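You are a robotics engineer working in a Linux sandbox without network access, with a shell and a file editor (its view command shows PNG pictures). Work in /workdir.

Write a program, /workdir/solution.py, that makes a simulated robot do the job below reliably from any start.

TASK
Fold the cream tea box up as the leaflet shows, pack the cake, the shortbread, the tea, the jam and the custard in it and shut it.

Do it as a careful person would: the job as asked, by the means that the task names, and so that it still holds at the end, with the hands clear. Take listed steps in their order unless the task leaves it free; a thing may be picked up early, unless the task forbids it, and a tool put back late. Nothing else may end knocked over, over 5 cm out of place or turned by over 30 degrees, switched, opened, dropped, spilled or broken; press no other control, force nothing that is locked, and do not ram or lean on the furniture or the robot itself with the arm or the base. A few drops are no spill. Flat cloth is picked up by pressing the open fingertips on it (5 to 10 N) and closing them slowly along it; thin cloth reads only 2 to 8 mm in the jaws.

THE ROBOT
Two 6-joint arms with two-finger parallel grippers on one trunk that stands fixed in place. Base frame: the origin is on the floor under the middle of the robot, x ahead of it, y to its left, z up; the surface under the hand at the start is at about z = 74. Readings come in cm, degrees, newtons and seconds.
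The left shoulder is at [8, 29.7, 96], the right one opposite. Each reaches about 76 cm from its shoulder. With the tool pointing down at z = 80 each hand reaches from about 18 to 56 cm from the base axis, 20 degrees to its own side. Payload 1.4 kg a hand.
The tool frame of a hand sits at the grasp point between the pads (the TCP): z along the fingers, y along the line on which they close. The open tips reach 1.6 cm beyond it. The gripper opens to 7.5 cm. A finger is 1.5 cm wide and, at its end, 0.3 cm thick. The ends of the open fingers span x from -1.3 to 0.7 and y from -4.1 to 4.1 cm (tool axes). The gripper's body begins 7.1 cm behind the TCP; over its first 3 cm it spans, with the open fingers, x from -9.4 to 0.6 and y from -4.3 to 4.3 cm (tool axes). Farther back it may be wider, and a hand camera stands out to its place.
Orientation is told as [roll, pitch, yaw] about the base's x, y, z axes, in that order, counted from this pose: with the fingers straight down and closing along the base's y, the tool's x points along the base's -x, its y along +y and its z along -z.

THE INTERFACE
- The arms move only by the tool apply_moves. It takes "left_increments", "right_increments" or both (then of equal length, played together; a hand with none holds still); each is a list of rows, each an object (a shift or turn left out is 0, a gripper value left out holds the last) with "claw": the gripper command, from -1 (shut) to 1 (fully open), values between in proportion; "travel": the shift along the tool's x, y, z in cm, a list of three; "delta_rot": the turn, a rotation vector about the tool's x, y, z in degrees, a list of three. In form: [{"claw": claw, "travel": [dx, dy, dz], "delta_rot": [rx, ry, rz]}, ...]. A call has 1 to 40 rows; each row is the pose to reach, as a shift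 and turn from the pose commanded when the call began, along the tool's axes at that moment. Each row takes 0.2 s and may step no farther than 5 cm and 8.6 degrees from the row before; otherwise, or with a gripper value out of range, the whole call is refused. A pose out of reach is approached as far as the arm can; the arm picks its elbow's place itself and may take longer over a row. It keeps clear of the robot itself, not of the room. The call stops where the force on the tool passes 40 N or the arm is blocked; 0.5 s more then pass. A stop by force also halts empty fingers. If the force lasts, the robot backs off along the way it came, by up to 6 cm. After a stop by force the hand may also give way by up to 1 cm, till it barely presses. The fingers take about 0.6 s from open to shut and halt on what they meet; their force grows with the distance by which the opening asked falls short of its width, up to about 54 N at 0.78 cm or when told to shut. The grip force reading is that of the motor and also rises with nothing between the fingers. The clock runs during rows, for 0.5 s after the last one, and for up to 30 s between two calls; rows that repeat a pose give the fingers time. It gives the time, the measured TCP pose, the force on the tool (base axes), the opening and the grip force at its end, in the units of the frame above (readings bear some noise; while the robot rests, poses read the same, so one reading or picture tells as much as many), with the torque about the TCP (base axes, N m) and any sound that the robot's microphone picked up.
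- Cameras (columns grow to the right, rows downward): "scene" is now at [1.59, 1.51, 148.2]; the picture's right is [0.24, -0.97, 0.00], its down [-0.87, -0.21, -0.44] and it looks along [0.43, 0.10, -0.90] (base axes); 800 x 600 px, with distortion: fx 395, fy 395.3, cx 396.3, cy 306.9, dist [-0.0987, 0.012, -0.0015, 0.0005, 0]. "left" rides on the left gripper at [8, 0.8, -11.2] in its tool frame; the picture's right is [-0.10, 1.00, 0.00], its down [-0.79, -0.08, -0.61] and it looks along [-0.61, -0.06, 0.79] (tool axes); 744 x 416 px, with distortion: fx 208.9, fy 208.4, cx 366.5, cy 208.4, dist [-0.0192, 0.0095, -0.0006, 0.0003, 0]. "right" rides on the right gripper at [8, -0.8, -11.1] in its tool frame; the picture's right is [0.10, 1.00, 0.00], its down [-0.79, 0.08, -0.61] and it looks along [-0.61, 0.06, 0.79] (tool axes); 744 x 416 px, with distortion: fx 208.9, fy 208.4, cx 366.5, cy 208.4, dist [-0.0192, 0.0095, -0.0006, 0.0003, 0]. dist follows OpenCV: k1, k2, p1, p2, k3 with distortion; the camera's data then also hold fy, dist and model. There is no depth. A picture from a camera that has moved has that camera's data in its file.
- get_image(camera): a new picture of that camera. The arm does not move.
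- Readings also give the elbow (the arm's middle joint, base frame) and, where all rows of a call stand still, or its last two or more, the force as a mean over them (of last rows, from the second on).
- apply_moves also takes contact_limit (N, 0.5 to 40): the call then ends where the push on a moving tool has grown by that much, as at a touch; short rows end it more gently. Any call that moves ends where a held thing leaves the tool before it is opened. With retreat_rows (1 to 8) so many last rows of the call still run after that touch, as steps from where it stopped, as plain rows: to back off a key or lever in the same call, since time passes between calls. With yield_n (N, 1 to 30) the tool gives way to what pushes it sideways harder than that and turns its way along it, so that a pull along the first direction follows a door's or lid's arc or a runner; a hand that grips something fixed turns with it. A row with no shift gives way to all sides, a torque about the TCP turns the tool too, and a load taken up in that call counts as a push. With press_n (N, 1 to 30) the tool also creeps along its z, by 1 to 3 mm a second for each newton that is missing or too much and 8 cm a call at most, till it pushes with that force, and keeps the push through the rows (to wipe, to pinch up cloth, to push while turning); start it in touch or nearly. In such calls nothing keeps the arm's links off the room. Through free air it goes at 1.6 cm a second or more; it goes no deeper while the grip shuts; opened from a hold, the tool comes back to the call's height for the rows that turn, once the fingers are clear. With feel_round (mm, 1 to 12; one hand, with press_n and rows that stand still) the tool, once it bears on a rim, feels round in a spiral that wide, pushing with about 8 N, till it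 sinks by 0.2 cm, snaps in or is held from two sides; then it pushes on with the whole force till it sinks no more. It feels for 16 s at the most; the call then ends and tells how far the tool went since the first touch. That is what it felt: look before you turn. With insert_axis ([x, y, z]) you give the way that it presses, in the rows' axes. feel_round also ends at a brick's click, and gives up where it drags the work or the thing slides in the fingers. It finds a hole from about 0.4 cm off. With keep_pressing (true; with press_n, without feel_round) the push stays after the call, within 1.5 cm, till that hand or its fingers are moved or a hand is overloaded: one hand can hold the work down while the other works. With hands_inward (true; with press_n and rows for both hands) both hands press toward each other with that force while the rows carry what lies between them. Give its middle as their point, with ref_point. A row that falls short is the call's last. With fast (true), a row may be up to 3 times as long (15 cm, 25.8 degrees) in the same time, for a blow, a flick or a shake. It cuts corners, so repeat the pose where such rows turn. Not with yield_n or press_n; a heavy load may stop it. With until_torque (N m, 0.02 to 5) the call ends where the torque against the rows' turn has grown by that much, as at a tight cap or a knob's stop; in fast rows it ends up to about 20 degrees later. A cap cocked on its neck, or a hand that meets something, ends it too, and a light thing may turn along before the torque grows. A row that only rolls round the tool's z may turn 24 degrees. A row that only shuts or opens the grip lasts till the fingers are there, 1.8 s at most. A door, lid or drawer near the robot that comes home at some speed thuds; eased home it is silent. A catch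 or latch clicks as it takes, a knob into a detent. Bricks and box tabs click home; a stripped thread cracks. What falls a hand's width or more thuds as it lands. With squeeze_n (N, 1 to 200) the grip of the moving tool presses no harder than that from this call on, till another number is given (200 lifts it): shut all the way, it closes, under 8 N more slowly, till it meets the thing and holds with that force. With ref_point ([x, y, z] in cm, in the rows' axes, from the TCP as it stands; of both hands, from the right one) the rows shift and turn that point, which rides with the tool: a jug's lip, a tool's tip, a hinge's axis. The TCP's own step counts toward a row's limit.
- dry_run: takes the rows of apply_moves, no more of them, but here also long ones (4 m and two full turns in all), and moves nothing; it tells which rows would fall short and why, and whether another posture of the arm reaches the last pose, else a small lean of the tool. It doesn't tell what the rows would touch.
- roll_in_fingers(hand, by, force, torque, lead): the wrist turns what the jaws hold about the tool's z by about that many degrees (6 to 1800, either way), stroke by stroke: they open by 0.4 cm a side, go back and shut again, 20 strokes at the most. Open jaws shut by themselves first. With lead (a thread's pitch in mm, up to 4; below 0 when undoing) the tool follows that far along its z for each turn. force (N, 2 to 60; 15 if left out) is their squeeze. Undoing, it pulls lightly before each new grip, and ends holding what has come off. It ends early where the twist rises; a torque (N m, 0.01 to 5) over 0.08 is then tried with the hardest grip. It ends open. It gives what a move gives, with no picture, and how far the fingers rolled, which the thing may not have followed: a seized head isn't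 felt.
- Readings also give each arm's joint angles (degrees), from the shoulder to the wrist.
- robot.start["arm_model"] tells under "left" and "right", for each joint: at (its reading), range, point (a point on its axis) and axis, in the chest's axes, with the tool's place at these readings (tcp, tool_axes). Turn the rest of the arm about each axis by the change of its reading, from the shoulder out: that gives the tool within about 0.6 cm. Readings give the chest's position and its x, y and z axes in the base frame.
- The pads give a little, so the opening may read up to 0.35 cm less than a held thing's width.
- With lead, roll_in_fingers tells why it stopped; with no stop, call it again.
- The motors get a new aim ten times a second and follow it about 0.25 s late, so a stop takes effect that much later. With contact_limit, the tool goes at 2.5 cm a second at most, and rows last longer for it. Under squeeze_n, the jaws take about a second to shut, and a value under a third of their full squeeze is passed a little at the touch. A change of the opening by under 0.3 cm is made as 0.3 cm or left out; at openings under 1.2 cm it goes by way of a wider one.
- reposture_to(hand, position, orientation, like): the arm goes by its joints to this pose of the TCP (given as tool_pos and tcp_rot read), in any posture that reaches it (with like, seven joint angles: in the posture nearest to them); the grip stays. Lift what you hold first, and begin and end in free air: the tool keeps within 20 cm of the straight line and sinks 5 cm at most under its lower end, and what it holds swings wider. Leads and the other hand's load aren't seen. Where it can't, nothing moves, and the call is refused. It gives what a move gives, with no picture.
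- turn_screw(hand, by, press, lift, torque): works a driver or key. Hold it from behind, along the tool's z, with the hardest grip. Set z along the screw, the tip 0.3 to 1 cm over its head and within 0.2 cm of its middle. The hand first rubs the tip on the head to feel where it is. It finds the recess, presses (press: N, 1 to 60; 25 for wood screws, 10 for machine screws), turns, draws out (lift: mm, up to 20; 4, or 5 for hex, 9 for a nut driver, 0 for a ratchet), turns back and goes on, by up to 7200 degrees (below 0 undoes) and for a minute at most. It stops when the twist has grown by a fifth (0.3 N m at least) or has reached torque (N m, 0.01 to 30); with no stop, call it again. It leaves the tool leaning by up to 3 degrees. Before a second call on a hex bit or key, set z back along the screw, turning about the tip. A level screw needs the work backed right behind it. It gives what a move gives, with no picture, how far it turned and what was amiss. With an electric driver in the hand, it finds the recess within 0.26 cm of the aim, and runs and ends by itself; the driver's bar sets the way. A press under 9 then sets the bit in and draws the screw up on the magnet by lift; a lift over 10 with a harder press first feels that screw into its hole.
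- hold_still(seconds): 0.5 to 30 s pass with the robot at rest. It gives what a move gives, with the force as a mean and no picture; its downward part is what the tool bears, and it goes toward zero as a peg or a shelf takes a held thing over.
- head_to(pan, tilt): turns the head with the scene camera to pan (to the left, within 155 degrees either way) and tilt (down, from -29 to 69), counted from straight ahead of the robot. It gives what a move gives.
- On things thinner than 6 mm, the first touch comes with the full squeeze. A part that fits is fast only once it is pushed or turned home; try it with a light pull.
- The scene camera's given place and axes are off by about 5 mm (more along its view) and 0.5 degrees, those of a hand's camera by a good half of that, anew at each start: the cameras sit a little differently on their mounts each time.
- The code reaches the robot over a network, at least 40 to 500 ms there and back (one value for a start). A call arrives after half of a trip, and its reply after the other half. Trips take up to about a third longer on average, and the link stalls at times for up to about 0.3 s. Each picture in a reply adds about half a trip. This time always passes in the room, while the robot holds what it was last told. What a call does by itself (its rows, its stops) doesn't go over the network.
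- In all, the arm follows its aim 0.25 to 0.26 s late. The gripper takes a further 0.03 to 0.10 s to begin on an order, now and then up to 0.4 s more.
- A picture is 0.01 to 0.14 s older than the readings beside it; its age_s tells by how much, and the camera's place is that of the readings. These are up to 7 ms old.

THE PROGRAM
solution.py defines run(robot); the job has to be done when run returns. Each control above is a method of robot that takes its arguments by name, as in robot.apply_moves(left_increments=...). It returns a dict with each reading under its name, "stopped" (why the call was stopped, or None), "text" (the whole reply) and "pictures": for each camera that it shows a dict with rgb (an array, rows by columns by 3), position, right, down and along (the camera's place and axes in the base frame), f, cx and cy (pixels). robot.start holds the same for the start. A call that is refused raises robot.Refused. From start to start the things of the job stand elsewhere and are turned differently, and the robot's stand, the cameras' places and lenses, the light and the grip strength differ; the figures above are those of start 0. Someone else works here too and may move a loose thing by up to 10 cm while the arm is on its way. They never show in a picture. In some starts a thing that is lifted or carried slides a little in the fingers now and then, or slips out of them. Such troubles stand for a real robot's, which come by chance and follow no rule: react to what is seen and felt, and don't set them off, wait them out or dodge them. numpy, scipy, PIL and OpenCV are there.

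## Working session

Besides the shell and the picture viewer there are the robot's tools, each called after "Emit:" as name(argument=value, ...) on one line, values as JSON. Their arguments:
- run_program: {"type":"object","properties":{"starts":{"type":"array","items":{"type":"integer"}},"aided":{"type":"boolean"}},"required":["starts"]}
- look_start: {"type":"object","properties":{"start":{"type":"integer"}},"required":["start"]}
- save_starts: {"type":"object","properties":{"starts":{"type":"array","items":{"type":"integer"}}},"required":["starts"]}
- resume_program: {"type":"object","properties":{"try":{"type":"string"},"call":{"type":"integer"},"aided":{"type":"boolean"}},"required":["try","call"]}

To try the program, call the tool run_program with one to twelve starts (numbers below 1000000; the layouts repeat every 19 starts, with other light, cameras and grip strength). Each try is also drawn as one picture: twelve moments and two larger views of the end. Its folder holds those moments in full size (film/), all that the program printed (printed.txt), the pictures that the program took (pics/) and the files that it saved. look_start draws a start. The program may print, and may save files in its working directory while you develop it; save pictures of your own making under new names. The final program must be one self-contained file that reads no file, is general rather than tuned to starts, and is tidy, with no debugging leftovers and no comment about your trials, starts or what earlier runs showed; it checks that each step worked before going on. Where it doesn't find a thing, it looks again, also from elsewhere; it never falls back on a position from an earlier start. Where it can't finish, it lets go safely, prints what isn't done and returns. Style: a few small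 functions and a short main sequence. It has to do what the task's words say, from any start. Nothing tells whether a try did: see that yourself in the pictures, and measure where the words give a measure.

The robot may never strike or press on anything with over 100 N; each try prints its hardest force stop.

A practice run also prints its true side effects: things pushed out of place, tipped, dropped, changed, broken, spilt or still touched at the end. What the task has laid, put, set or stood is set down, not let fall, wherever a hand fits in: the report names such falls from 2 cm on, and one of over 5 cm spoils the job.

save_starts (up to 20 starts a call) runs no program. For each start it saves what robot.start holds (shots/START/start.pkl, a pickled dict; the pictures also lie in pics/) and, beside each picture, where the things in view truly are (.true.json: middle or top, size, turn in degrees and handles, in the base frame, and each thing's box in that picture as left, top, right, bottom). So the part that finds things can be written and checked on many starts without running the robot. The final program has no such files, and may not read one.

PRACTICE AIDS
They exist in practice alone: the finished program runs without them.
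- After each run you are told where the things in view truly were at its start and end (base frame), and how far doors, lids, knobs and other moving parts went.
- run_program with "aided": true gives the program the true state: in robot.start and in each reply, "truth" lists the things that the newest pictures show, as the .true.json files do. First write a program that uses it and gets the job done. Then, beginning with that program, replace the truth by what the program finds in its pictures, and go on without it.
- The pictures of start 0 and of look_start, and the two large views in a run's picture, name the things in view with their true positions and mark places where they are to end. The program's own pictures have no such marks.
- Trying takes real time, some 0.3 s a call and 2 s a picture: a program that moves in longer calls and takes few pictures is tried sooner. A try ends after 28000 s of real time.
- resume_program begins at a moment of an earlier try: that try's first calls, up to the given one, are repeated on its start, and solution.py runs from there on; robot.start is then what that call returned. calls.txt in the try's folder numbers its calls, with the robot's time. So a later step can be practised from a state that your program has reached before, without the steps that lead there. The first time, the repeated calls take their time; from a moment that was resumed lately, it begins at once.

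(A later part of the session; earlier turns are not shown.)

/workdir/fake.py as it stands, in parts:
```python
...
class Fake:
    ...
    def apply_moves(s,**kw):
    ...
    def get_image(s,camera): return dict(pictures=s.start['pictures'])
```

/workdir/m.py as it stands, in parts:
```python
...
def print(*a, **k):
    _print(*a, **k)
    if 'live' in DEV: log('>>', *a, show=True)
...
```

```bash
cd /workdir; cat src/c_move.py; cat src/f_pack.py src/g_main.py; cat src/dev.py
```

```text
# ---------------------------------------------------------------- motion

class Way(NamedTuple):
    """A waypoint: the tool's point `on` is to be at `point`, and to push with `force` there."""
    point: np.ndarray
    axes: np.ndarray
    opening: float = 0
    on: np.ndarray = TIP
    force: np.ndarray = np.zeros(3)

    def tcp(self):
        return self.point - self.axes @ self.on

    def shifted(self, shift):
        return self._replace(point=self.point + shift)

    def pressing(self, newtons):
        return self._replace(force=-newtons * Z_AXIS)


class Hand:
    """Turns waypoints into rows, allowing for the joints' errors, friction and softness."""
    STIFFNESS = np.array([8000, 8000, 8000, 1800, 1600, 1600])
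    FRICTION = np.radians([0.28, 1.05, 0.75, 0.7, 0.65, 0.62])

    def __init__(self, belief, side):
        self.belief, self.side, self.chain = belief, side, belief.chains[side]
        self.opening, self.sag, self.trim = OPEN, np.zeros(6), np.zeros(6)
        self.restart()

    def restart(self):
        """Plans on from the measured pose."""
        self.lose_track()
        self.aim = self.command = self.belief.joints[self.side]
        self.drag, self.torque = np.zeros(6), np.zeros(6)
        self.commit()

    def commit(self):
        """Notes that all that was planned has been played."""
        self.played = self.aim, self.command, self.drag, self.torque, self.opening

    def out_of_reach(self, way):
        """Drops what was planned and not played, and returns the exception that says why."""
        self.aim, self.command, self.drag, self.torque, self.opening = self.played
        return Stopped(f'the {self.side} hand cannot reach {way.point.round()}')

    def lose_track(self):
        """The robot counts the next rows from about the measured pose."""
        self.sent, self.lost = (self.reading('tool_pos'), tool_axes(self.reading('tcp_rot')), self.opening), True

    def bridge(self, row):
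        """Rows from the pose last sent to another row."""
        (pos, rot, _), (end, axes, opening) = self.sent, row
        swing = rotvec_of(rot.T @ axes)
        count = int(max(np.linalg.norm(end - pos) / 2, np.linalg.norm(swing) / 0.1)) + 1
        return [(pos + k * (end - pos), rot @ turn(swing * k), opening) for k in np.arange(1, count + 1) / count]

    def reading(self, name):
        return np.array(self.belief.readings[f'{self.side}_{name}'])

    def where(self, on=TIP):
        tcp, tool = self.belief.arm(self.side)[:2]
        return tcp + tool @ on

    def outward(self, point):
        return unit((point - self.chain.points[0]) * [1, 1, 0])

    def distance(self, places):
        """How far places are from the shoulder, seen from above."""
        return np.linalg.norm(places[..., :2] - self.chain.points[0, :2], axis=-1)

    def aimed(self, on=TIP):
        """The waypoint at which the hand is meant to be now."""
        tcp, tool = self.chain.forward(self.aim + self.belief.joint_error(self.side))[:2]
        return Way(tcp + tool @ on, tool, self.opening, on)

    def solve(self, way, near=None):
        """The joint readings for a waypoint, or None where it is out of reach."""
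        error = self.belief.joint_error(self.side)
        seed = self.chain.guess(way.tcp(), way.axes) if near is None else near + error
        q, miss = self.chain.inverse(way.tcp(), way.axes, seed, error)
        return q - error if miss < 0.3 else None

    def leaned(self, way):
        """A waypoint with the fingers leaning away from the shoulder by as much as the arm's reach demands."""
        out = self.outward(way.point)
        for lean in np.arange(0, 56, 2):
            leaning = way._replace(axes=spin(np.cross(DOWN, out), lean) @ way.axes)
            if self.solve(leaning.shifted(1.5 * out)) is not None:
                return leaning
        raise self.out_of_reach(way)

    def step(self, q, torque, opening, pace):
        """Rows that take the arm to the joint readings q, loaded with a torque."""
        self.drag = np.clip(self.drag + (q - self.aim) / 0.003, -1, 1)
        command = q + self.sag + self.trim + self.drag * self.FRICTION + torque / self.STIFFNESS
        command = np.clip(command, self.chain.low, self.chain.high)
        for count in itertools.count(1):
            shares = np.linspace(0, 1, count + 1)
            poses = [self.chain.forward(self.command + k * (command - self.command))[:2] for k in shares]
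            if all(np.linalg.norm(b[0] - a[0]) < pace and np.trace(a[1].T @ b[1]) > 1 + 2 * np.cos(0.14)
                   for a, b in zip(poses, poses[1:])):
                break
        rows = [(*pose, self.opening + k * (opening - self.opening)) for pose, k in zip(poses[1:], shares[1:])]
        self.aim, self.command, self.torque, self.opening = q, command, torque, opening
        return rows

    def rows(self, ways, pace=2.5):
        """Rows along straight lines through waypoints, each of about `pace` cm at the most."""
        rows = []
        for way in map(self.leaned, ways):
            now, torque = self.aimed(), self.torque
            start, swing = now.tcp() + now.axes @ way.on, rotvec_of(now.axes.T @ way.axes)
            count = int(max(np.linalg.norm(way.point - start) / pace, np.linalg.norm(swing) / 0.1,
                            abs(way.opening - now.opening) / 1.5)) + 1
            for k in np.arange(1, count + 1) / count:
                between = way._replace(point=start + k * (way.point - start), axes=now.axes @ turn(swing * k))
                q = self.solve(between, self.aim)
                if q is None:
                    raise self.out_of_reach(way)
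                joints, axes = self.chain.forward(q + self.belief.joint_error(self.side))[2:]
                load = (np.cross(between.point - joints, way.force) * axes).sum(1)
                rows += self.step(q, torque + k * (load - torque), now.opening + k * (way.opening - now.opening), 4.5)
        return rows

    def raised(self, way, height):
        """A waypoint lifted to a height over the table, and drawn in as far as the reach demands."""
        high = way.pressing(0).shifted(Z_AXIS * max(0, TABLE + height - way.point[2]))
        for pull in range(20):
            if self.solve(high.shifted((1.5 - pull) * self.outward(way.point))) is not None:
                return high.shifted(-pull * self.outward(way.point))
        raise self.out_of_reach(way)

    def travel(self, way, height):
        """Rows that rise to a height, swing across and come down to a waypoint."""
        self.trim, way = np.zeros(6), self.leaned(way)
        rows = self.rows([self.raised(self.aimed(way.on), height)], 3.5)
        return rows + self.step(self.solve(self.raised(way, height)), np.zeros(6), way.opening, 4.5) + self.rows([way])

    def correct(self):
        """Lets the next rows take out what the hand is off its aim."""
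        joints = self.belief.joints[self.side]
        error = self.aim - joints
        self.trim = np.clip(self.trim + error * np.where(error * self.drag > 0, 0.9, 0.4), -0.03, 0.03)
        self.aim = joints

    def increments(self, rows):
        pos, rot, _ = self.sent
        return [{'claw': float(np.clip(2 * opening / OPEN - 1, -1, 1)), 'travel': (rot.T @ (p - pos)).tolist(),
                 'delta_rot': np.degrees(rotvec_of(rot.T @ r)).tolist()} for p, r, opening in rows]


class Rig:
    """The robot with both hands and all that is known of the scene."""

    def __init__(self, robot):
        self.robot, self.belief = robot, Belief(robot.start)
        self.left, self.right = self.hands = Hand(self.belief, 'left'), Hand(self.belief, 'right')
        self.clicks, self.treats, self.table = 0, {}, None

    def listen(self, reply):
        self.clicks += sum(heard.count('click') for heard in re.findall('heard: .*', reply['text']))
        return reply

    def note(self, reply):
        self.belief.note(reply)
        return self.listen(reply)

    def play(self, plans, **options):
        """Plays each hand's rows together, and goes on where the robot stops because something left a pinch."""
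        while any(plans.values()):
            length = min(40, max(map(len, plans.values())))
            part = {hand: (rows + (rows or [hand.sent])[-1:] * length)[:length] for hand, rows in plans.items()}
            reply = self.note(self.robot.apply_moves(
                **{hand.side + '_increments': hand.increments(rows) for hand, rows in part.items()}, **options))
            slip = re.search(r'row (\d+).*left the tool', reply['text'])
            if 'out of reach' in reply['text'] or reply['stopped'] and not slip:
                for hand in self.hands:
                    hand.restart()
                raise Stopped(reply['stopped'] or 'out of reach')
            done = int(slip[1]) if slip else length
            for hand, rows in part.items():
                hand.sent, plans[hand] = rows[done - 1], plans[hand][done:]
            for hand in self.hands if slip else ():
                row = hand.sent
                hand.lose_track()
                plans[hand] = hand.bridge(row) + plans.get(hand, [])
        for hand in plans:
            hand.commit()

    def move(self, hand, ways, pace=2.5, rest=0, **options):
        rows = hand.rows(ways, pace)
        self.play({hand: rows + rows[-1:] * rest}, **options)

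    def resync(self, hand):
        """Gives a hand in free air a pose outright, so that its rows count from a pose that is known."""
        position, orientation = hand.reading('tool_pos') + 0.5 * Z_AXIS, hand.reading('tcp_rot')
        self.note(self.robot.reposture_to(hand=hand.side, position=position.tolist(), orientation=orientation.tolist()))
        hand.restart()
        hand.sent, hand.lost = (position, tool_axes(orientation), hand.opening), False
        hand.command = hand.chain.inverse(*hand.sent[:2], hand.command, 0)[0]
        hand.commit()

    def rise(self, hand, height):
        self.move(hand, [hand.aimed(), hand.raised(hand.aimed(), height)])

    def go(self, hand, way, height=9):
        """Travels through free air, and learns there how far the joints sag."""
        if hand.lost:
            self.rise(hand, height)
            self.resync(hand)
        self.play({hand: hand.travel(way, height)})
        hand.sag += 0.25 * np.clip(hand.aim - self.belief.joints[hand.side], -0.02, 0.02)

    def settle(self, hand, way, within=0.25):
        """Brings the hand to a waypoint nearby, correcting until it is there."""
        for _ in range(4):
            if np.linalg.norm(way.point - hand.where(way.on)) < within:
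                break
            hand.correct()
            self.move(hand, [way], 1)

    def reach(self, hand, way, height=9):
        self.go(hand, way, height)
        self.settle(hand, way)

    def trace(self, hand, ways, each=2, pace=1.5, **options):
        """Follows waypoints closely, correcting after every few."""
        for first in range(0, len(ways), each):
            hand.correct()
            self.move(hand, ways[first:first + each], pace, **options)

    def wait(self, seconds):
        for left in np.arange(seconds, 0.4, -30):
            self.note(self.robot.hold_still(seconds=float(min(left, 30))))

    def picture(self, name):
        return self.belief.view(name, self.listen(self.robot.get_image(camera=name))['pictures'][name])

    def spot(self, x, y, z=0):
        """A point given in the box's frame."""
        origin, axes = self.belief.box()
        return origin + axes @ [x, y, z]


# ---------------------------------------------------------------- packing and shutting

OVER_THE_WALL = 6.5


def pack_treat(rig, treat):
    """Sets a treat down on its berth, and again if it slipped or is seen off it. At the last, in the box will do."""
    def route(way):
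        gate = None if is_boxed(rig, treat) else rig.spot(treat.berth[0], 12.5)
        return turned_to(way, rig.spot(*treat.berth, CARD), -rig.belief.box()[1][:, 0]), gate

    def act():
        inspect(rig, rig.left, 4)
        return move_treat(rig, treat, route, OVER_THE_WALL)

    for tries in range(9):
        clear_the_way(rig, TREATS[TREATS.index(treat):])
        set_down = attempt(rig, f'pack the {treat.name}', act)
        if locate(rig, treat) or set_down:
            off = np.linalg.norm((rig.treats[treat] - rig.spot(*treat.berth))[:2])
            if set_down and off < 1.3 or tries > 2 and is_boxed(rig, treat):
                return
    raise GiveUp(f'could not pack the {treat.name}')


def pack(rig):
    park(rig, rig.right)
    for treat in TREATS:
        pack_treat(rig, treat)
    attempt(rig, 'look at the box', lambda: inspect(rig, rig.left, 4))


def swing_lid(rig, hand, helper):
    """Scoops the lid up and over till its wings catch behind the ears. The other hand keeps the box from sliding."""
    front, back = Crease(rig, 'front'), Crease(rig, 'back')

    def way(wall, lid, off=0.3):
        roll = np.interp(wall + lid, (40, 100, 160), (-0.9, -0.7, -0.65))
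        return back.way(lid_point(wall, lid, np.interp(wall + lid, (40, 100), (12, 7.5)), off), 0, 0, roll)

    rig.go(helper, front.way((2.5, 3.5), 0, 0, -0.7), 9)
    rig.settle(helper, front.way((0.6, 3.5), 0, 0, -0.7))
    rig.go(hand, back.way((23.5, 1.2), 0, 0, -0.9), 16)
    rig.move(hand, [back.way((18.5, 1.2), 0, 0, -0.9), way(15, 0, 3), way(30, 3, 2.5), way(45, 5, 1.2),
                    way(60, 8), way(75, 11), way(88, 15)])
    rig.trace(hand, [way(89, 30), way(89, 45)])
    rig.trace(hand, [way(89, 56), way(89, 64), way(89, 68, 0.1)], 1)


def tuck_flap(rig, hand, helper):
    """Cups the lid's corner, bends the flap in behind the front wall and presses the lid home."""
    front, back = Crease(rig, 'front'), Crease(rig, 'back')

    def cup(lid, flap, off=0, newtons=0):
        corner = lid_point(89, lid, 15.3, -CARD / 2) * [-1, 1] - [16.3, 0]
        top = corner + polar(-2, 91 - lid) + polar(CARD / 2 + off, 181 - lid)
        face = corner + polar(2.7, 91 - lid - flap) + polar(CARD / 2 + off, 181 - lid - flap)
        return front.span(top, face, (-newtons, 0))

    rig.move(hand, [front.way((5, 4), 0, 0, -0.7), front.way((6, 12), 2, 0, -0.5), cup(64, 55, 2)])
    rig.settle(hand, cup(68, 55, 1.5))
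    rig.trace(hand, [cup(69, 55)], 1, 1)
    behind = [back.way(place, 0, 0, -0.5) for place in ((2.5, 7), (1.5, 4))]
    rig.move(helper, [helper.aimed().shifted(1.5 * Z_AXIS), *behind])
    rig.settle(helper, behind[-1])
    rig.trace(helper, [back.way((-0.3, 4.2), 0, 0, -0.5, (-2, 0))], 1, 1)
    rig.trace(hand, [cup(*angles, newtons=2) for angles in
                     ((68, 75), (68, 95), (68, 108), (68, 118), (75, 116), (81, 112))], 1, 1)
    rig.trace(hand, [front.span(top, face, (0, -2)) for top, face in
                     (((-3.8, 7.0), (-1.4, 5.5)), ((-3.9, 6.2), (-0.7, 5.5)), ((-3.9, 5.7), (1.0, 5.5)),
                      ((-3.5, 5.0), (1.4, 4.3)))], 1, 1)
    rig.rise(hand, 12)
    rig.move(helper, [back.way((3, 8), 0, 0, -0.5)])


LID_SHAPES = [(back, lid) for back in range(20, 91, 10) for lid in range(0, 91, 10)] + [(88, 75), (88, 86)]


def shut(rig):
    """The leaflet's steps 6 to 8: back wall up, wings and flap in, lid shut."""
    def slope():
        return sum(map(rig.belief.angle, LID))

    def act():
        if slope() < 168:
            swing_lid(rig, rig.right, rig.left)
            tuck_flap(rig, rig.left, rig.right)
        else:
            press(rig, rig.left, leaning(rig.left, rig.spot(0, 5.8, 5.6), -X_AXIS), 8, 12)

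    def check():
        park(rig, rig.right)
        rig.belief.expect('flap', 88, 5)
        inspect(rig, rig.left, 17, LID, LID_SHAPES)
        camera = rig.picture('scene')
        return slope() > next(enough) and all(find_treat(camera, treat) is None for treat in TREATS[:3])

    enough = itertools.count(181, -1)
    persist(rig, 'shut the lid', act, check)


# ---------------------------------------------------------------- the job

def run(robot):
    rig = Rig(robot)
    steps = [get_ready, fold_tray, crease_lid, pack, shut]
    try:
        while steps:
            steps[0](rig)
            steps.pop(0)
        park(rig, *rig.hands)
        print('The box is folded, packed and shut.')
    except (GiveUp, Stopped, robot.Refused) as why:
        let_go(rig)
        print(f'Gave up: {why}. Not done:', ', '.join(step.__name__.replace('_', ' ') for step in steps))


# ---- development helpers
import pickle, base64, zlib, time, sys
np.set_printoptions(suppress=True, precision=1, linewidth=250)
TRUTH, CALLS, LAST, DEV = {}, [0], {}, dict(depth=0, index=0, cheat=False, stop=999, first=0, quiet=False, t0=time.time())
def log(*a, show=False):
    text = re.sub(r'\[ ', '[', re.sub(r' +', ' ', ' '.join(map(str, a)))).replace(' ]', ']')
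    if not DEV['quiet']: open('moves.log', 'a').write(text + '\n')
    if show: open('steps.log', 'a').write(text + '\n')
_print, DEV_LINE = print, sys._getframe().f_lineno - 12
def print(*a, **k):
    _print(*a, **k)
    if 'live' in DEV: log('>>', *a, show=True)
class Spy:
    def __init__(s, robot, calls=0):
        s.r, s.start = robot, robot.start; CALLS[0] = calls; s.eat(robot.start)
    def eat(s, r):
        for t in r.get('truth', []) or []: TRUTH[t['name'].replace('cream tea box ', '')] = {**t, 'call': CALLS[0]}
    def __getattr__(s, name):
        f = getattr(s.r, name)
        if not callable(f) or name == 'Refused': return f
        def g(**kw):
            r = f(**kw); CALLS[0] += 1; s.eat(r)
            if name not in ('get_image', 'dry_run'):
                ex = [l for l in r['text'].split('\n') if l and not l.startswith(('left_', 'right_', 'chest', 'head', 'clock', 'left joints allow', 'right joints allow', 'stops so far'))]
                if ex: log('   !!', CALLS[0], where(), *[e.replace('; the commanded pose is now the measured one', '').replace(', approached as far as the arm can', '').replace(' (the readings are from after the stop)', '') for e in ex], show=True)
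            return r
        return g
def where():
    f = sys._getframe()
    while f and (f.f_code.co_filename != where.__code__.co_filename or f.f_lineno >= DEV_LINE or f.f_code.co_name in ('play', 'move', 'trace', 'settle', 'reach', 'go', 'rise', 'wait', 'note', 'press', '<lambda>', 'resync')): f = f.f_back
    return f'{f.f_code.co_name}+{f.f_lineno - f.f_code.co_firstlineno}' if f else '?'
TN = {'front': 'front wall', 'top': 'wall top', 'inner': 'inner wall', 'back': 'back wall', 'flap': 'lid flap', 'left wing': 'left lid wing', 'right wing': 'right lid wing'}
def tget(name): return TRUTH.get(TN.get(name, name)) or TRUTH.get(name)
def tang(name): return None if tget(name) is None else tget(name)['now']
def tpose():
    b = TRUTH['cream tea box']; return np.array([*b['centre'][:2], np.radians(b['yaw'] % 360 - 180)])
ab = lambda k: ''.join(w[0] for w in k.split()).upper() if ' ' in k else k
def changes():
    if 'cream tea box' not in TRUTH: return []
    box = TRUTH['cream tea box']; out = []
    if np.abs((tpose() - LAST.get('pose', 0)) * [1, 1, 10]).max() > .15: out += [str(tpose() * [1, 1, 57.3])]; LAST['pose'] = tpose()
    if box['tilt'] or box['centre'][2] > 74.35: out += [f"TILT {box['tilt']} z {box['centre'][2]}"]
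    for n in BLANK.NAMES[1:]:
        if tang(n) is not None and abs(tang(n) - LAST.get(n, 0)) > (.4 if n in FRONT and (tang('inner') or 0) > 80 else 1.5): out += [f'{ab(n)}:{tang(n):.0f}']; LAST[n] = tang(n)
    for t in TREATS:
        if t.name in TRUTH:
            c = np.array(TRUTH[t.name]['centre'])
            if np.abs(c - LAST.get(t.name, 0)).max() > .3: out += [t.name[:3], c, f"tilt{TRUTH[t.name]['tilt']}" if TRUTH[t.name]['tilt'] else '']; LAST[t.name] = c
    return out
def compare(rig, names=()):
    b = rig.belief
    if 'cream tea box' not in TRUTH: return [b.x[:3] * [1, 1, 57.3]] + [f'{ab(n)}:{b.angle(n):.0f}' for n in names]
    stale = lambda n: '?' if tget(n)['call'] < CALLS[0] - 1 else ''
    return [tpose() * [1, 1, 57.3], 'err', (b.x[:3] - tpose()) * [1, 1, 57.3]] + [f'{ab(n)}:{tang(n):.0f}{stale(n)}/{b.angle(n):.0f}' for n in BLANK.NAMES[1:] if tang(n) is not None and (n in names or abs(tang(n) - b.angle(n)) > 7)]
def tips(rig, hand, tag=''):
    o, B = rig.belief.box(); w = float(hand.reading('opening')); a = hand.aimed()
    log(CALLS[0], tag, hand.side[0], 'aim', (a.point - o) @ B, 'tips', *[(hand.where([0, k * w / 2, 1.6]) - o) @ B for k in ((1, -1) if w > .5 else (0,))], 'F', (hand.reading('wrist_force') @ B).round(), 'w', w, hand.reading('gripper_force'), '|', *changes())
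def frozen(rig):
    rig.belief.readings = {k: v for k, v in rig.belief.readings.items() if k not in ('pictures', 'text', 'truth')}
    robot, rig.robot = rig.robot, None
    def plain(o):
        if isinstance(o, (Rig, Hand, Belief, Chain)): return ('obj', type(o).__name__, id(o), {k: plain(v) for k, v in o.__dict__.items()})
        if isinstance(o, Treat): return ('treat', o.name)
        if isinstance(o, dict): return {plain(k): plain(v) for k, v in o.items()}
        if isinstance(o, tuple) and hasattr(o, '_fields'): return ('nt', type(o).__name__, [plain(v) for v in o])
        if isinstance(o, tuple): return tuple(map(plain, o))
        return o
    d = pickle.dumps((plain(rig), CALLS[0], TRUTH)); rig.robot = robot; return d
def thaw(data):
    seen = {}
    def rich(o):
        tag = o[0] if isinstance(o, tuple) and o and isinstance(o[0], str) else ''
        if tag == 'obj':
            if o[2] not in seen:
                seen[o[2]] = x = object.__new__(globals()[o[1]]); x.__dict__.update({k: rich(v) for k, v in o[3].items()})
            return seen[o[2]]
        if tag == 'treat': return next(t for t in TREATS if t.name == o[1])
        if tag == 'nt': return globals()[o[1]](*[rich(v) for v in o[2]])
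        if isinstance(o, dict): return {rich(k): rich(v) for k, v in o.items()}
        if isinstance(o, tuple): return tuple(map(rich, o))
        return o
    p, calls, truth = pickle.loads(data); return rich(p), calls, truth
def begin(robot):
    DEV.update(live=1, depth=0, index=0, first=0)
    if 'SAVED' not in globals() or robot.start['clock'] < .1: return _Rig(Spy(robot))
    DEV['first'], data = SAVED[min(SAVED, key=lambda c: abs(c - robot.start['clock']))]
    rig, calls, truth = thaw(zlib.decompress(base64.b64decode(data))); TRUTH.update(truth); rig.robot = Spy(robot, calls)
    return rig
_Rig, _picture, _move, _look, _run = Rig, Rig.picture, Rig.move, look, run
def picture(rig, name):
    pic = rig.listen(rig.robot.get_image(camera=name))['pictures'][name]
    open(f'shot_{CALLS[0]:04d}_{name}.pkl', 'wb').write(pickle.dumps((name, {**pic, 'rgb': cv2.imencode('.png', pic['rgb'])[1]}, frozen(rig))))
    return rig.belief.view(name, pic)
def move(rig, hand, *a, **k):
    try: _move(rig, hand, *a, **k)
    finally: tips(rig, hand, where())
Rig.picture, Rig.move = picture, move
def load_shot(f):
    name, pic, fr = pickle.load(open(f, 'rb')); pic['rgb'] = cv2.imdecode(pic['rgb'], 1); rig, calls, truth = thaw(fr)
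    TRUTH.clear(); TRUTH.update(truth); CALLS[0] = calls; return rig, name, pic
_scan = Belief.scan
def scan(self, *a):
    DEV['share'] = _scan(self, *a); return DEV['share']
Belief.scan = scan
def look(rig, hand, names=(), guesses=()):
    before = frozen(rig); first = CALLS[0]; _look(rig, hand, names, guesses); b = rig.belief
    pickle.dump((first, CALLS[0], hand.side, names, list(guesses), before), open(f'look_{CALLS[0]:04d}.pkl', 'wb'))
    log('  look', CALLS[0], f'{DEV["share"]:.2f}', *compare(rig, names), show=True)
    if DEV['cheat']:
        for n in BLANK.NAMES[1:]:
            if tang(n) is not None and tget(n)['call'] >= CALLS[0] - 1 and abs(tang(n) - b.angle(n)) > 5: b.expect(n, tang(n), 2)
class Enough(Exception): pass
def stage(f):
    def g(rig, *a, **k):
        if DEV['depth'] == 0:
            DEV['index'] += 1; i = DEV['index']
            if i < DEV['first']: return None
            open(f'mark_{i:02d}.pkl', 'wb').write(frozen(rig))
            if i >= DEV['stop']: raise Enough
        if DEV['depth'] == 0 and f.__name__ not in ('park', 'calibrate', 'feel', 'look', 'inspect') or f.__name__ == 'persist':
            log(f"#{DEV['index']}", a[0] if a and isinstance(a[0], str) else 'pack ' + a[0].name if f.__name__ == 'pack_treat' else f.__name__, f"c{CALLS[0]} t{rig.belief.readings['clock']:.0f}", show=True)
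        DEV['depth'] += 1
        try: return f(rig, *a, **k)
        finally: DEV['depth'] -= 1
    return g
for _n in ('find_box', 'calibrate', 'park', 'clear_the_way', 'slide_box', 'feel', 'look', 'persist', 'lift_front_edge', 'pack_treat', 'inspect'): globals()[_n] = stage(globals()[_n])
def run(robot):
    global Rig
    rig = begin(robot)
    class Given(_Rig):
        def __new__(cls, robot):
            global Rig
            Rig = _Rig; return rig
    Rig = Given
    try: _run(robot)
    except Enough: pass
    log('end', CALLS[0], f"t{rig.belief.readings['clock']:.0f} real {time.time() - DEV['t0']:.0f} cpu {time.process_time():.0f}", *compare(rig), show=True)
```

```bash
cd /workdir; python3 - <<'E'
import cv2,numpy as np
d='runs/090_start4014/pics/'
a=[cv2.resize(cv2.imread(d+f)[20:180,300:540],None,fx=2.5,fy=2.5,interpolation=cv2.INTER_CUBIC) for f in ('127_scene.png','145_scene.png','161_scene.png')]
b=cv2.imread(d+'133_left.png')
b=cv2.resize(b,(int(744*400/416),400))
top=np.hstack(a[:2]); bot=np.hstack([a[2],b[:, 57:657]])
cv2.imwrite('v/x.png',np.vstack([top,bot]))
E
cat runs/090_start4014/pics/133_left.json; cat runs/091_start4014/steps.log; grep -n "" runs/091_start4014/moves.log | sed -n 40,110p | cut -c1-220
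```

```text
{"position": [56.84, 12.2, 85.54], "right": [0.3567, 0.9201, 0.1617], "down": [-0.0508, -0.1538, 0.9868], "along": [0.9328, -0.3602, -0.0081], "f": 208.9, "cx": 366.5, "cy": 208.4, "fy": 208.4, "dist": [-0.0192, 0.0095, -0.0006, 0.0003, 0], "model": "radial", "age_s": 0.047}#1 find_box c0 t0
#5 clear_the_way c23 t46
#5 set the tea aside c25 t51
#5 set the shortbread aside c43 t80
#5 set the cake aside c65 t114
#5 set the custard aside c107 t177
end 147 t251 real 234 cpu 21 [45.4 -21. -48.] err [0. -1.1 -0.7]
40:73 pick+7 l aim [-15.4 26. 4.1] tips [-15.3 29.8 4.4] [-15.2 22.3 4.3] F [-3. -0. 2.] w 7.51 0.1 |
41:74 pick+7 l aim [-15.4 26. 4.1] tips [-15.4 29.6 4.] [-15.3 22.1 3.9] F [-1. -1. 2.] w 7.51 0.1 |
42:75 pick+8 l aim [-15.4 26. 2.1] tips [-15.6 29.6 1.7] [-15.6 22.1 1.8] F [-11. -5. -0.] w 7.51 0.1 |
43:76 pick+8 l aim [-15.4 26. 0.6] tips [-15.5 29.6 0.7] [-15.5 22.1 0.7] F [-0. 0. 2.] w 7.51 0.1 |
44:77 close+2 l aim [-15.4 26. 0.6] tips [-15.6 28.4 -0.] [-15.6 23.6 -0.] F [-7. -3. 0.] w 4.81 0.0 |
45:78 close+2 l aim [-15.4 26. 0.6] tips [-15.6 28.2 -0.] [-15.6 23.8 -0.] F [-7. -3. 0.] w 4.4 0.0 |
46:79 close+2 l aim [-15.4 26. 0.6] tips [-15.6 28.3 -0.] [-15.6 23.5 -0.] F [1. 1. 2.] w 4.89 0.0 |
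47:80 close+2 l aim [-15.4 26. 0.6] tips [-15.6 28.1 -0.1] [-15.6 23.7 -0.1] F [3. 2. 1.] w 4.32 0.0 |
48:81 close+2 l aim [-15.4 26. 0.6] tips [-15.6 28.4 -0.1] [-15.6 23.6 -0.1] F [-5. -2. -0.] w 4.81 0.0 |
49:82 close+2 l aim [-15.4 26. 0.6] tips [-15.6 28. -0.1] [-15.6 23.9 -0.1] F [1. 1. 2.] w 4.1 0.1 |
50:83 close+2 l aim [-15.4 26. 0.6] tips [-15.6 28.4 -0.2] [-15.6 23.6 -0.2] F [-6. -3. 1.] w 4.81 0.0 |
51:84 close+2 l aim [-15.4 26. 0.6] tips [-15.6 28. -0.2] [-15.6 23.9 -0.2] F [-5. -3. 1.] w 4.1 0.0 |
52:85 close+2 l aim [-15.4 26. 0.6] tips [-15.6 28.3 -0.1] [-15.5 23.6 -0.1] F [-7. -4. 1.] w 4.7 0.1 |
53:86 close+2 l aim [-15.4 26. 0.6] tips [-15.6 28.2 -0.1] [-15.6 23.8 -0.1] F [2. 0. 1.] w 4.32 0.1 |
54:87 close+2 l aim [-15.4 26. 0.6] tips [-15.6 28.3 -0.2] [-15.6 23.6 -0.2] F [-5. -2. 1.] w 4.7 0.2 |
55:88 close+2 l aim [-15.4 26. 0.6] tips [-15.6 28. -0.1] [-15.5 24. -0.1] F [-4. -2. 0.] w 4.02 1.5 |
56:89 close+2 l aim [-15.4 26. 0.6] tips [-15.6 28.3 -0.1] [-15.6 23.6 -0.2] F [2. 1. 0.] w 4.7 0.0 |
57:90 close+2 l aim [-15.4 26. 0.6] tips [-15.6 28. -0.1] [-15.6 23.9 -0.2] F [4. 1. 0.] w 4.1 0.1 |
58:91 close+2 l aim [-15.4 26. 0.6] tips [-15.6 28.3 -0.1] [-15.5 23.7 -0.2] F [-5. -2. 1.] w 4.59 0.0 |
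59:92 close+2 l aim [-15.4 26. 0.6] tips [-15.6 27.9 -0.2] [-15.6 23.9 -0.2] F [1. 1. 1.] w 4.02 0.1 |
60:93 close+2 l aim [-15.4 26. 0.6] tips [-15.7 28.3 -0.3] [-15.7 23.7 -0.3] F [1. 1. 1.] w 4.62 0.0 |
61:94 close+2 l aim [-15.4 26. 0.6] tips [-15.7 28. -0.2] [-15.6 24. -0.2] F [-1. 0. 1.] w 3.94 2.6 |
62:95 close+2 l aim [-15.4 26. 0.6] tips [-15.7 28. -0.2] [-15.6 24. -0.2] F [-1. 0. 2.] w 3.94 2.5 |
63:96 put+12 l aim [-16.3 25.6 3.6] tips [-16.6 27.6 2.7] [-16.6 23.7 2.7] F [9. 4. -1.] w 3.94 2.7 | cak [53.9 7.8 78.1] 
64:98 put+14 l aim [-42.1 31. 3.6] tips [-43.4 32.5 3.8] [-40.4 29.9 3.8] F [3. 5. -2.] w 3.94 2.5 | cak [41.8 30.9 79.1] tilt2
65:99 put+14 l aim [-42.1 31. 3.6] tips [-43.6 32.2 3.6] [-40.6 29.6 3.6] F [0. 3. -0.] w 3.94 2.5 |
66:100 put+20 l aim [-42.1 31. 3.] tips [-43.7 32.1 3.1] [-40.8 29.5 3.1] F [-0. 1. 2.] w 3.94 2.8 | cak [41.4 30.9 78.5] tilt1
67:101 put+20 l aim [-42.1 31. 1.6] tips [-43.7 32. 1.4] [-40.8 29.4 1.4] F [-1. 1. 2.] w 3.94 2.6 | cak [41.4 30.9 76.8] tilt1
68:102 put+20 l aim [-42.1 31. 0.5] tips [-43.7 32.1 0.4] [-40.7 29.5 0.4] F [0. 1. 2.] w 3.94 2.6 | cak [41.5 30.9 75.8] tilt1
69:103 put+20 l aim [-42.1 31. -0.3] tips [-43.5 32.3 -0.2] [-40.6 29.6 -0.2] F [-0. 1. 3.] w 3.97 2.8 | cak [41.7 30.9 75.2] 
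70:104 put+26 l aim [-42.1 31. -0.2] tips [-43.9 32.7 -0.2] [-40.2 29.5 -0.2] F [0. 0. -0.] w 4.86 0.0 |
71:105 put+27 l aim [-42.1 31. 4.6] tips [-43.8 32.8 4.6] [-40.2 29.6 4.6] F [0. -0. -3.] w 4.86 0.1 |
72:#5 set the custard aside c107 t177
73:109 close_look+5 l aim [-4. 37.3 9.4] tips [-6. 40.9 10.] [-1.8 34.8 10.] F [1. -0. 1.] w 7.37 0.0 |
74:110 close_look+5 l aim [-4. 37.3 9.4] tips [-6. 40.6 9.7] [-1.9 34.5 9.7] F [2. 1. 2.] w 7.37 0.0 |
75:111 close_look+5 l aim [-4. 37.3 9.4] tips [-6.2 40.5 9.3] [-2.1 34.4 9.3] F [-11. -5. 1.] w 7.37 0.0 |
76:114 pick+8 l aim [-5.1 36.9 2.6] tips [-7.1 40. 2.9] [-3. 33.9 3.] F [0. 0. 2.] w 7.37 0.0 |
77:115 pick+8 l aim [-5.1 36.9 1.1] tips [-7.3 39.8 0.8] [-3.2 33.7 0.8] F [-4. -2. 1.] w 7.37 0.1 |
78:116 close+2 l aim [-5.1 36.9 1.1] tips [-6.4 38.6 0.8] [-4. 35. 0.8] F [-3. -2. 2.] w 4.32 3.8 |
79:117 put+12 l aim [-5.1 36.9 4.6] tips [-6.4 38.4 3.4] [-4. 34.8 3.4] F [-1. -1. -3.] w 4.32 3.7 | cus [69.9 7.3 77.5] 
80:119 put+14 l aim [-38.8 40.8 4.6] tips [-40.2 42.4 5.2] [-36.7 39.9 5.2] F [-0. -0. -4.] w 4.32 3.8 | cus [51.6 34.9 79.4] tilt2
81:120 put+14 l aim [-38.8 40.8 4.6] tips [-40.3 42.2 5.] [-36.9 39.6 5.] F [1. 0. 0.] w 4.32 3.2 |
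82:121 put+14 l aim [-38.8 40.8 4.6] tips [-40.7 42. 4.7] [-37.2 39.5 4.7] F [0. -0. 2.] w 4.32 3.5 | cus [51.1 35. 79.1] tilt1
83:122 put+20 l aim [-38.8 40.8 4.] tips [-40.9 41.8 3.9] [-37.4 39.3 3.9] F [1. -1. 3.] w 4.32 4.2 | cus [50.8 35. 78.2] tilt1
84:123 put+20 l aim [-38.8 40.8 2.6] tips [-40.8 41.9 2.3] [-37.3 39.3 2.3] F [0. 0. 3.] w 4.32 4.0 | cus [51. 35. 76.6] tilt1
85:124 put+20 l aim [-38.8 40.8 1.5] tips [-40.6 42.1 1.5] [-37.1 39.6 1.5] F [0. -0. 2.] w 4.32 3.4 | cus [51.3 35. 75.8] tilt1
86:125 put+20 l aim [-38.8 40.8 0.7] tips [-40.4 42.2 1.] [-37. 39.7 1.] F [-1. -3. 3.] w 4.29 14.4 | cus [51.4 35.1 75.2] 
87:126 put+26 l aim [-38.8 40.8 0.8] tips [-40.6 42.6 1.1] [-36.5 39.6 1.1] F [-1. -2. -1.] w 5.16 0.0 |
88:127 put+27 l aim [-38.8 40.8 5.6] tips [-40.5 43. 6.2] [-36.3 40. 6.2] F [-1. -1. -3.] w 5.16 0.1 |
89:131 close_look+5 l aim [-37.4 41.7 4.3] tips [-40. 44.2 4.3] [-34.6 39.5 4.3] F [-1. -2. 1.] w 7.26 0.1 |
90:134 pick+7 l aim [-38.5 41.6 3.9] tips [-41.1 44. 4.1] [-35.6 39.2 4.1] F [5. 8. -1.] w 7.26 0.1 |
91:135 pick+8 l aim [-38.5 41.6 1.9] tips [-40.9 44.2 3.] [-35.5 39.4 3.] F [-0. 1. 2.] w 7.26 0.0 |
92:136 pick+8 l aim [-38.5 41.6 0.4] tips [-41.3 43.7 0.2] [-35.9 38.9 0.3] F [0. 1. 2.] w 7.26 0.1 |
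93:137 close+2 l aim [-38.5 41.6 0.4] tips [-40.3 42.9 0.3] [-36.9 40. 0.3] F [-1. -2. 3.] w 4.4 9.4 |
94:138 put+12 l aim [-38.5 41.6 4.1] tips [-40.3 43. 3.4] [-37. 40.1 3.3] F [-0. 0. -1.] w 4.4 9.9 | cus [51.4 35.4 78.2] 
95:140 put+20 l aim [-39.4 20.5 3.5] tips [-40.4 22.5 3.6] [-38.1 18.8 3.6] F [-0. -1. 2.] w 4.4 9.6 | cus [35.5 21.5 78.3] tilt1
96:141 put+20 l aim [-39.4 20.5 2.1] tips [-40.7 22.3 2.] [-38.4 18.6 2.] F [0. -0. 3.] w 4.4 9.6 | cus [35.3 21.7 76.6] tilt1
97:142 put+20 l aim [-39.4 20.5 1.] tips [-40.8 22.3 0.7] [-38.5 18.5 0.7] F [-1. -2. 2.] w 4.4 9.1 | cus [35.2 21.7 75.3] 
98:143 put+20 l aim [-39.4 20.5 0.2] tips [-40.4 22.4 0.6] [-38.2 18.7 0.6] F [1. 0. 6.] w 4.4 9.7 |
99:144 put+26 l aim [-39.4 20.5 0.3] tips [-40.7 22.7 0.3] [-37.9 18.2 0.3] F [2. 0. -0.] w 5.29 0.0 |
100:145 put+27 l aim [-39.4 20.5 5.1] tips [-40.7 22.8 5.] [-37.9 18.3 5.] F [-0. -0. -2.] w 5.29 0.0 |
101:end 147 t251 real 234 cpu 21 [45.4 -21. -48.] err [0. -1.1 -0.7]
```

View /workdir/v/x.png

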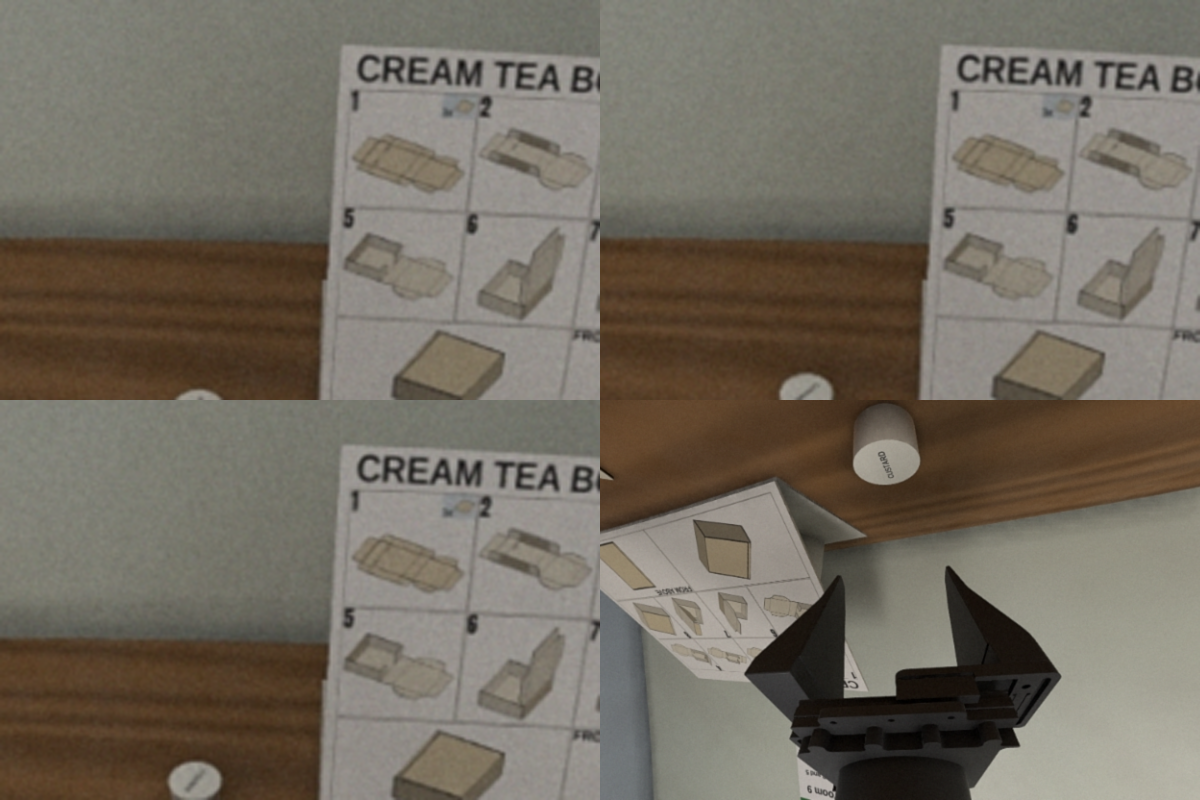

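```bash
cd /workdir; cp solution.py keep_final.py; cat > solution.py <<'E'
def run(robot):
    for k in ('left_tool_pos', 'left_tcp_rot', 'left_opening', 'left_gripper_force', 'left_wrist_force', 'left_joint angles'):
        print(k, robot.start.get(k))
    for cam in ('left', 'scene'):
        r = robot.get_image(camera=cam)
        for t in r.get('truth', []):
            if t['name'] == 'custard' or 'custard' in t['name']: print(cam, t)
    r = robot.apply_moves(left_increments=[{'claw': -1}] * 9, squeeze_n=10)
    print(r['text'])
    for cam in ('left', 'scene'):
        r = robot.get_image(camera=cam)
        for t in r.get('truth', []):
            if 'custard' in t['name']: print(cam, t)
E
grep -n "Treat(" -A3 src/a_geo.py src/b_see.py | head -40
```

```text
src/b_see.py:423:class Treat(NamedTuple):
src/b_see.py-424-    """A treat's size, the squeeze it bears, its place in the box, and the bounds of its colour `against_wood`."""
src/b_see.py-425-    name: str
src/b_see.py-426-    size: tuple
--
src/b_see.py:446:TREATS = [Treat('cake', (7.0, 4.0, 2.4), 2, (3.7, -3.3), (0.05, -0.22, -2), (2, 2, 0.6)),
src/b_see.py:447:          Treat('shortbread', (6.6, 3.6, 2.0), 6, (-4.0, -3.3), (-0.45, 0.2, -0.7), (0.03, 4, 3)),
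src/b_see.py:448:          Treat('tea', (4.2, 5.0, 1.8), 6, (-5.4, 2.5), (-4, -0.6, -1.5), (-0.58, 2, 3)),
src/b_see.py:449:          Treat('jam', (3.8, 3.8, 2.0), 6, (-0.65, 2.7), (-0.06, -4, -3), (3, -0.33, 1)),
src/b_see.py:450:          Treat('custard', (4.6, 4.6, 2.4), 6, (4.35, 2.5), (-0.55, -0.8, 0.4), (-0.1, -0.15, 3), True)]
src/b_see.py-451-
src/b_see.py-452-
src/b_see.py-453-def against_wood(camera):
```

Emit:
resume_program(try="090_start4014", call=113, aided=true)

```text
start 4014: the program ran to its end; ended at 205 s after 5 calls; force stops 0; side effects: none; picture: runs/092_start4014/film.png
truly, at the start (base frame, cm): cream tea box middle [45.4, -21.0, 74.1], turned 132.0 degrees; cake middle [54.9, 7.4, 75.2], turned -48.0 degrees; cream tea box inside top [45.3, -21.1, 74.3], turned 132.0 degrees; shortbread middle [32.3, 4.3, 75.0], turned 96.0 degrees; tea middle [39.9, 19.5, 74.9], turned 128.0 degrees; jam middle [49.0, 19.8, 75.0], turned -77.0 degrees; custard middle [70.2, 7.3, 75.2], turned 175.0 degrees; cream tea box right side middle [37.2, -11.9, 74.1], turned to 0.0 degrees (shut 90.0, open 0.0); cream tea box right back ear middle [29.2, -19.1, 74.1], turned to 0.0 degrees (shut 90.0, open 0.0); cream tea box right front ear middle [45.1, -4.7, 74.1], turned to -0.0 degrees (shut 90.0, open 0.0); cream tea box back wall middle [37.4, -28.3, 74.1], turned to -0.0 degrees (shut 90.0, open 0.0); cream tea box right lid wing middle [21.9, -27.1, 74.1], turned to 0.0 degrees (shut 90.0, open 0.0); cream tea box front wall middle [53.4, -13.8, 74.1], turned to -0.0 degrees (shut 90.0, open 0.0); cream tea box lid middle [29.7, -35.2, 74.1], turned to -0.0 degrees (shut 90.0, open 0.0); cream tea box wall top middle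 [55.7, -11.8, 74.1], turned to -0.0 degrees (shut 90.0, open 0.0); cream tea box inner wall middle [57.8, -9.8, 74.1], turned to -0.0 degrees (shut 90.0, open 0.0)
truly, at the end (base frame, cm): cream tea box middle [45.4, -21.0, 74.1], turned 132.0 degrees; cake middle [41.7, 30.9, 75.2], turned 2.0 degrees; cream tea box inside top [45.3, -21.1, 74.3], turned 132.0 degrees; tea middle [30.8, 30.8, 74.9], turned 91.0 degrees; jam middle [49.0, 19.8, 75.0], turned -77.0 degrees; custard middle [72.0, 6.8, 75.2], turned -165.0 degrees; cream tea box inner wall middle [57.8, -9.8, 74.1], turned to -0.0 degrees (shut 90.0, open 0.0); cream tea box wall top middle [55.7, -11.8, 74.1], turned to -0.0 degrees (shut 90.0, open 0.0); cream tea box lid flap middle [22.4, -41.8, 74.1], turned to -0.0 degrees (shut 90.0, open 0.0); cream tea box front wall middle [53.4, -13.8, 74.1], turned to -0.0 degrees (shut 90.0, open 0.0); cream tea box right front ear middle [45.1, -4.7, 74.1], turned to -0.0 degrees (shut 90.0, open 0.0); cream tea box lid middle [29.7, -35.2, 74.1], turned to -0.0 degrees (shut 90.0, open 0.0); cream tea box left lid wing middle [37.0, -43.8, 74.1], turned to 0.0 degrees (shut 90.0, open 0.0); cream tea box left front ear middle [61.6, -22.9, 74.1], turned to -0.0 degrees (shut 90.0, open 0.0); cream tea box right lid wing middle [21.9, -27.1, 74.1], turned to 0.0 degrees (shut 90.0, open 0.0); leaflet middle [79.9, -24.5, 87.3], turned -91.0 degrees
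truly, parts that move: cream tea box right side turns from 90 (shut) to 0 (open) degrees: 0 at the start, 0 to 0 on the way, 0 at the end; cream tea box right back ear turns from 90 (shut) to 0 (open) degrees: 0 at the start, 0 to 0 on the way, 0 at the end; cream tea box right front ear turns from 90 (shut) to 0 (open) degrees: -0 at the start, -0 to -0 on the way, -0 at the end; cream tea box back wall turns from 90 (shut) to 0 (open) degrees: -0 at the start, -0 to -0 on the way, -0 at the end; cream tea box right lid wing turns from 90 (shut) to 0 (open) degrees: 0 at the start, 0 to 0 on the way, 0 at the end; cream tea box front wall turns from 90 (shut) to 0 (open) degrees: -0 at the start, -0 to -0 on the way, -0 at the end; cream tea box lid turns from 90 (shut) to 0 (open) degrees: -0 at the start, -0 to -0 on the way, -0 at the end; cream tea box wall top turns from 90 (shut) to 0 (open) degrees: -0 at the start, -0 to -0 on the way, -0 at the end
left_tool_pos [68.52, 7.88, 76.74]
left_tcp_rot [7.0, -46.6, -23.1]
left_opening 7.37
left_gripper_force 0.0
left_wrist_force [-1.1, -0.5, 2.3]
left_joint angles [20.9, 74.9, 0.0, 43.8, 14.5, 95.5, -1.5]
left {'name': 'custard', 'centre': [70.2, 7.3, 75.2], 'size': [4.6, 4.6, 2.4], 'yaw': 175.0, 'tilt': 0, 'foot_top_z': [74.0, 76.4]}
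scene {'name': 'custard', 'centre': [70.2, 7.3, 75.2], 'size': [4.6, 4.6, 2.4], 'yaw': 175.0, 'tilt': 0, 'foot_top_z': [74.0, 76.4]}
clock: 204.4
left_tool_pos: [68.71, 7.89, 76.68]
left_tcp_rot: [7.1, -47.2, -23.1]
left_wrist_force: [-2.5, 1.0, 2.1]
left_mean force: [-2.47, 0.59, 1.91]
left_moment: [-0.03, 0.02, 0.05]
left_opening: 0.0
left_gripper_force: 16.2
left_joint angles: [20.9, 75.0, 0.0, 44.1, 13.5, 95.5, -1.5]
left_elbow: [31.71, 20.2, 102.81]
right_tool_pos: [22.26, -48.11, 99.69]
right_tcp_rot: [0.0, -2.4, -0.1]
right_wrist_force: [0.5, -0.2, -0.1]
right_mean force: [0.55, -0.34, 0.11]
right_moment: [0.0, 0.02, -0.04]
right_opening: 7.51
right_gripper_force: 0.0
right_joint angles: [-42.3, -1.0, 0.0, 101.3, 77.8, 88.4, -42.1]
right_elbow: [7.09, -31.0, 122.4]
left joints allow a turn about the tool's z of: [110.0, -120.0]
chest position: [0.01, -0.01, 96.01]
chest axes: [[1.0, 0.0, 0.0], [0.0, 1.0, 0.0], [0.0, 0.0, 1.0]]
head pan, tilt: [3.0, 62.0]
left {'name': 'custard', 'centre': [72.0, 6.8, 75.2], 'size': [4.6, 4.6, 2.4], 'yaw': -165.0, 'tilt': 0, 'foot_top_z': [74.0, 76.4]}
scene {'name': 'custard', 'centre': [72.0, 6.8, 75.2], 'size': [4.6, 4.6, 2.4], 'yaw': -165.0, 'tilt': 0, 'foot_top_z': [74.0, 76.4]}
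```

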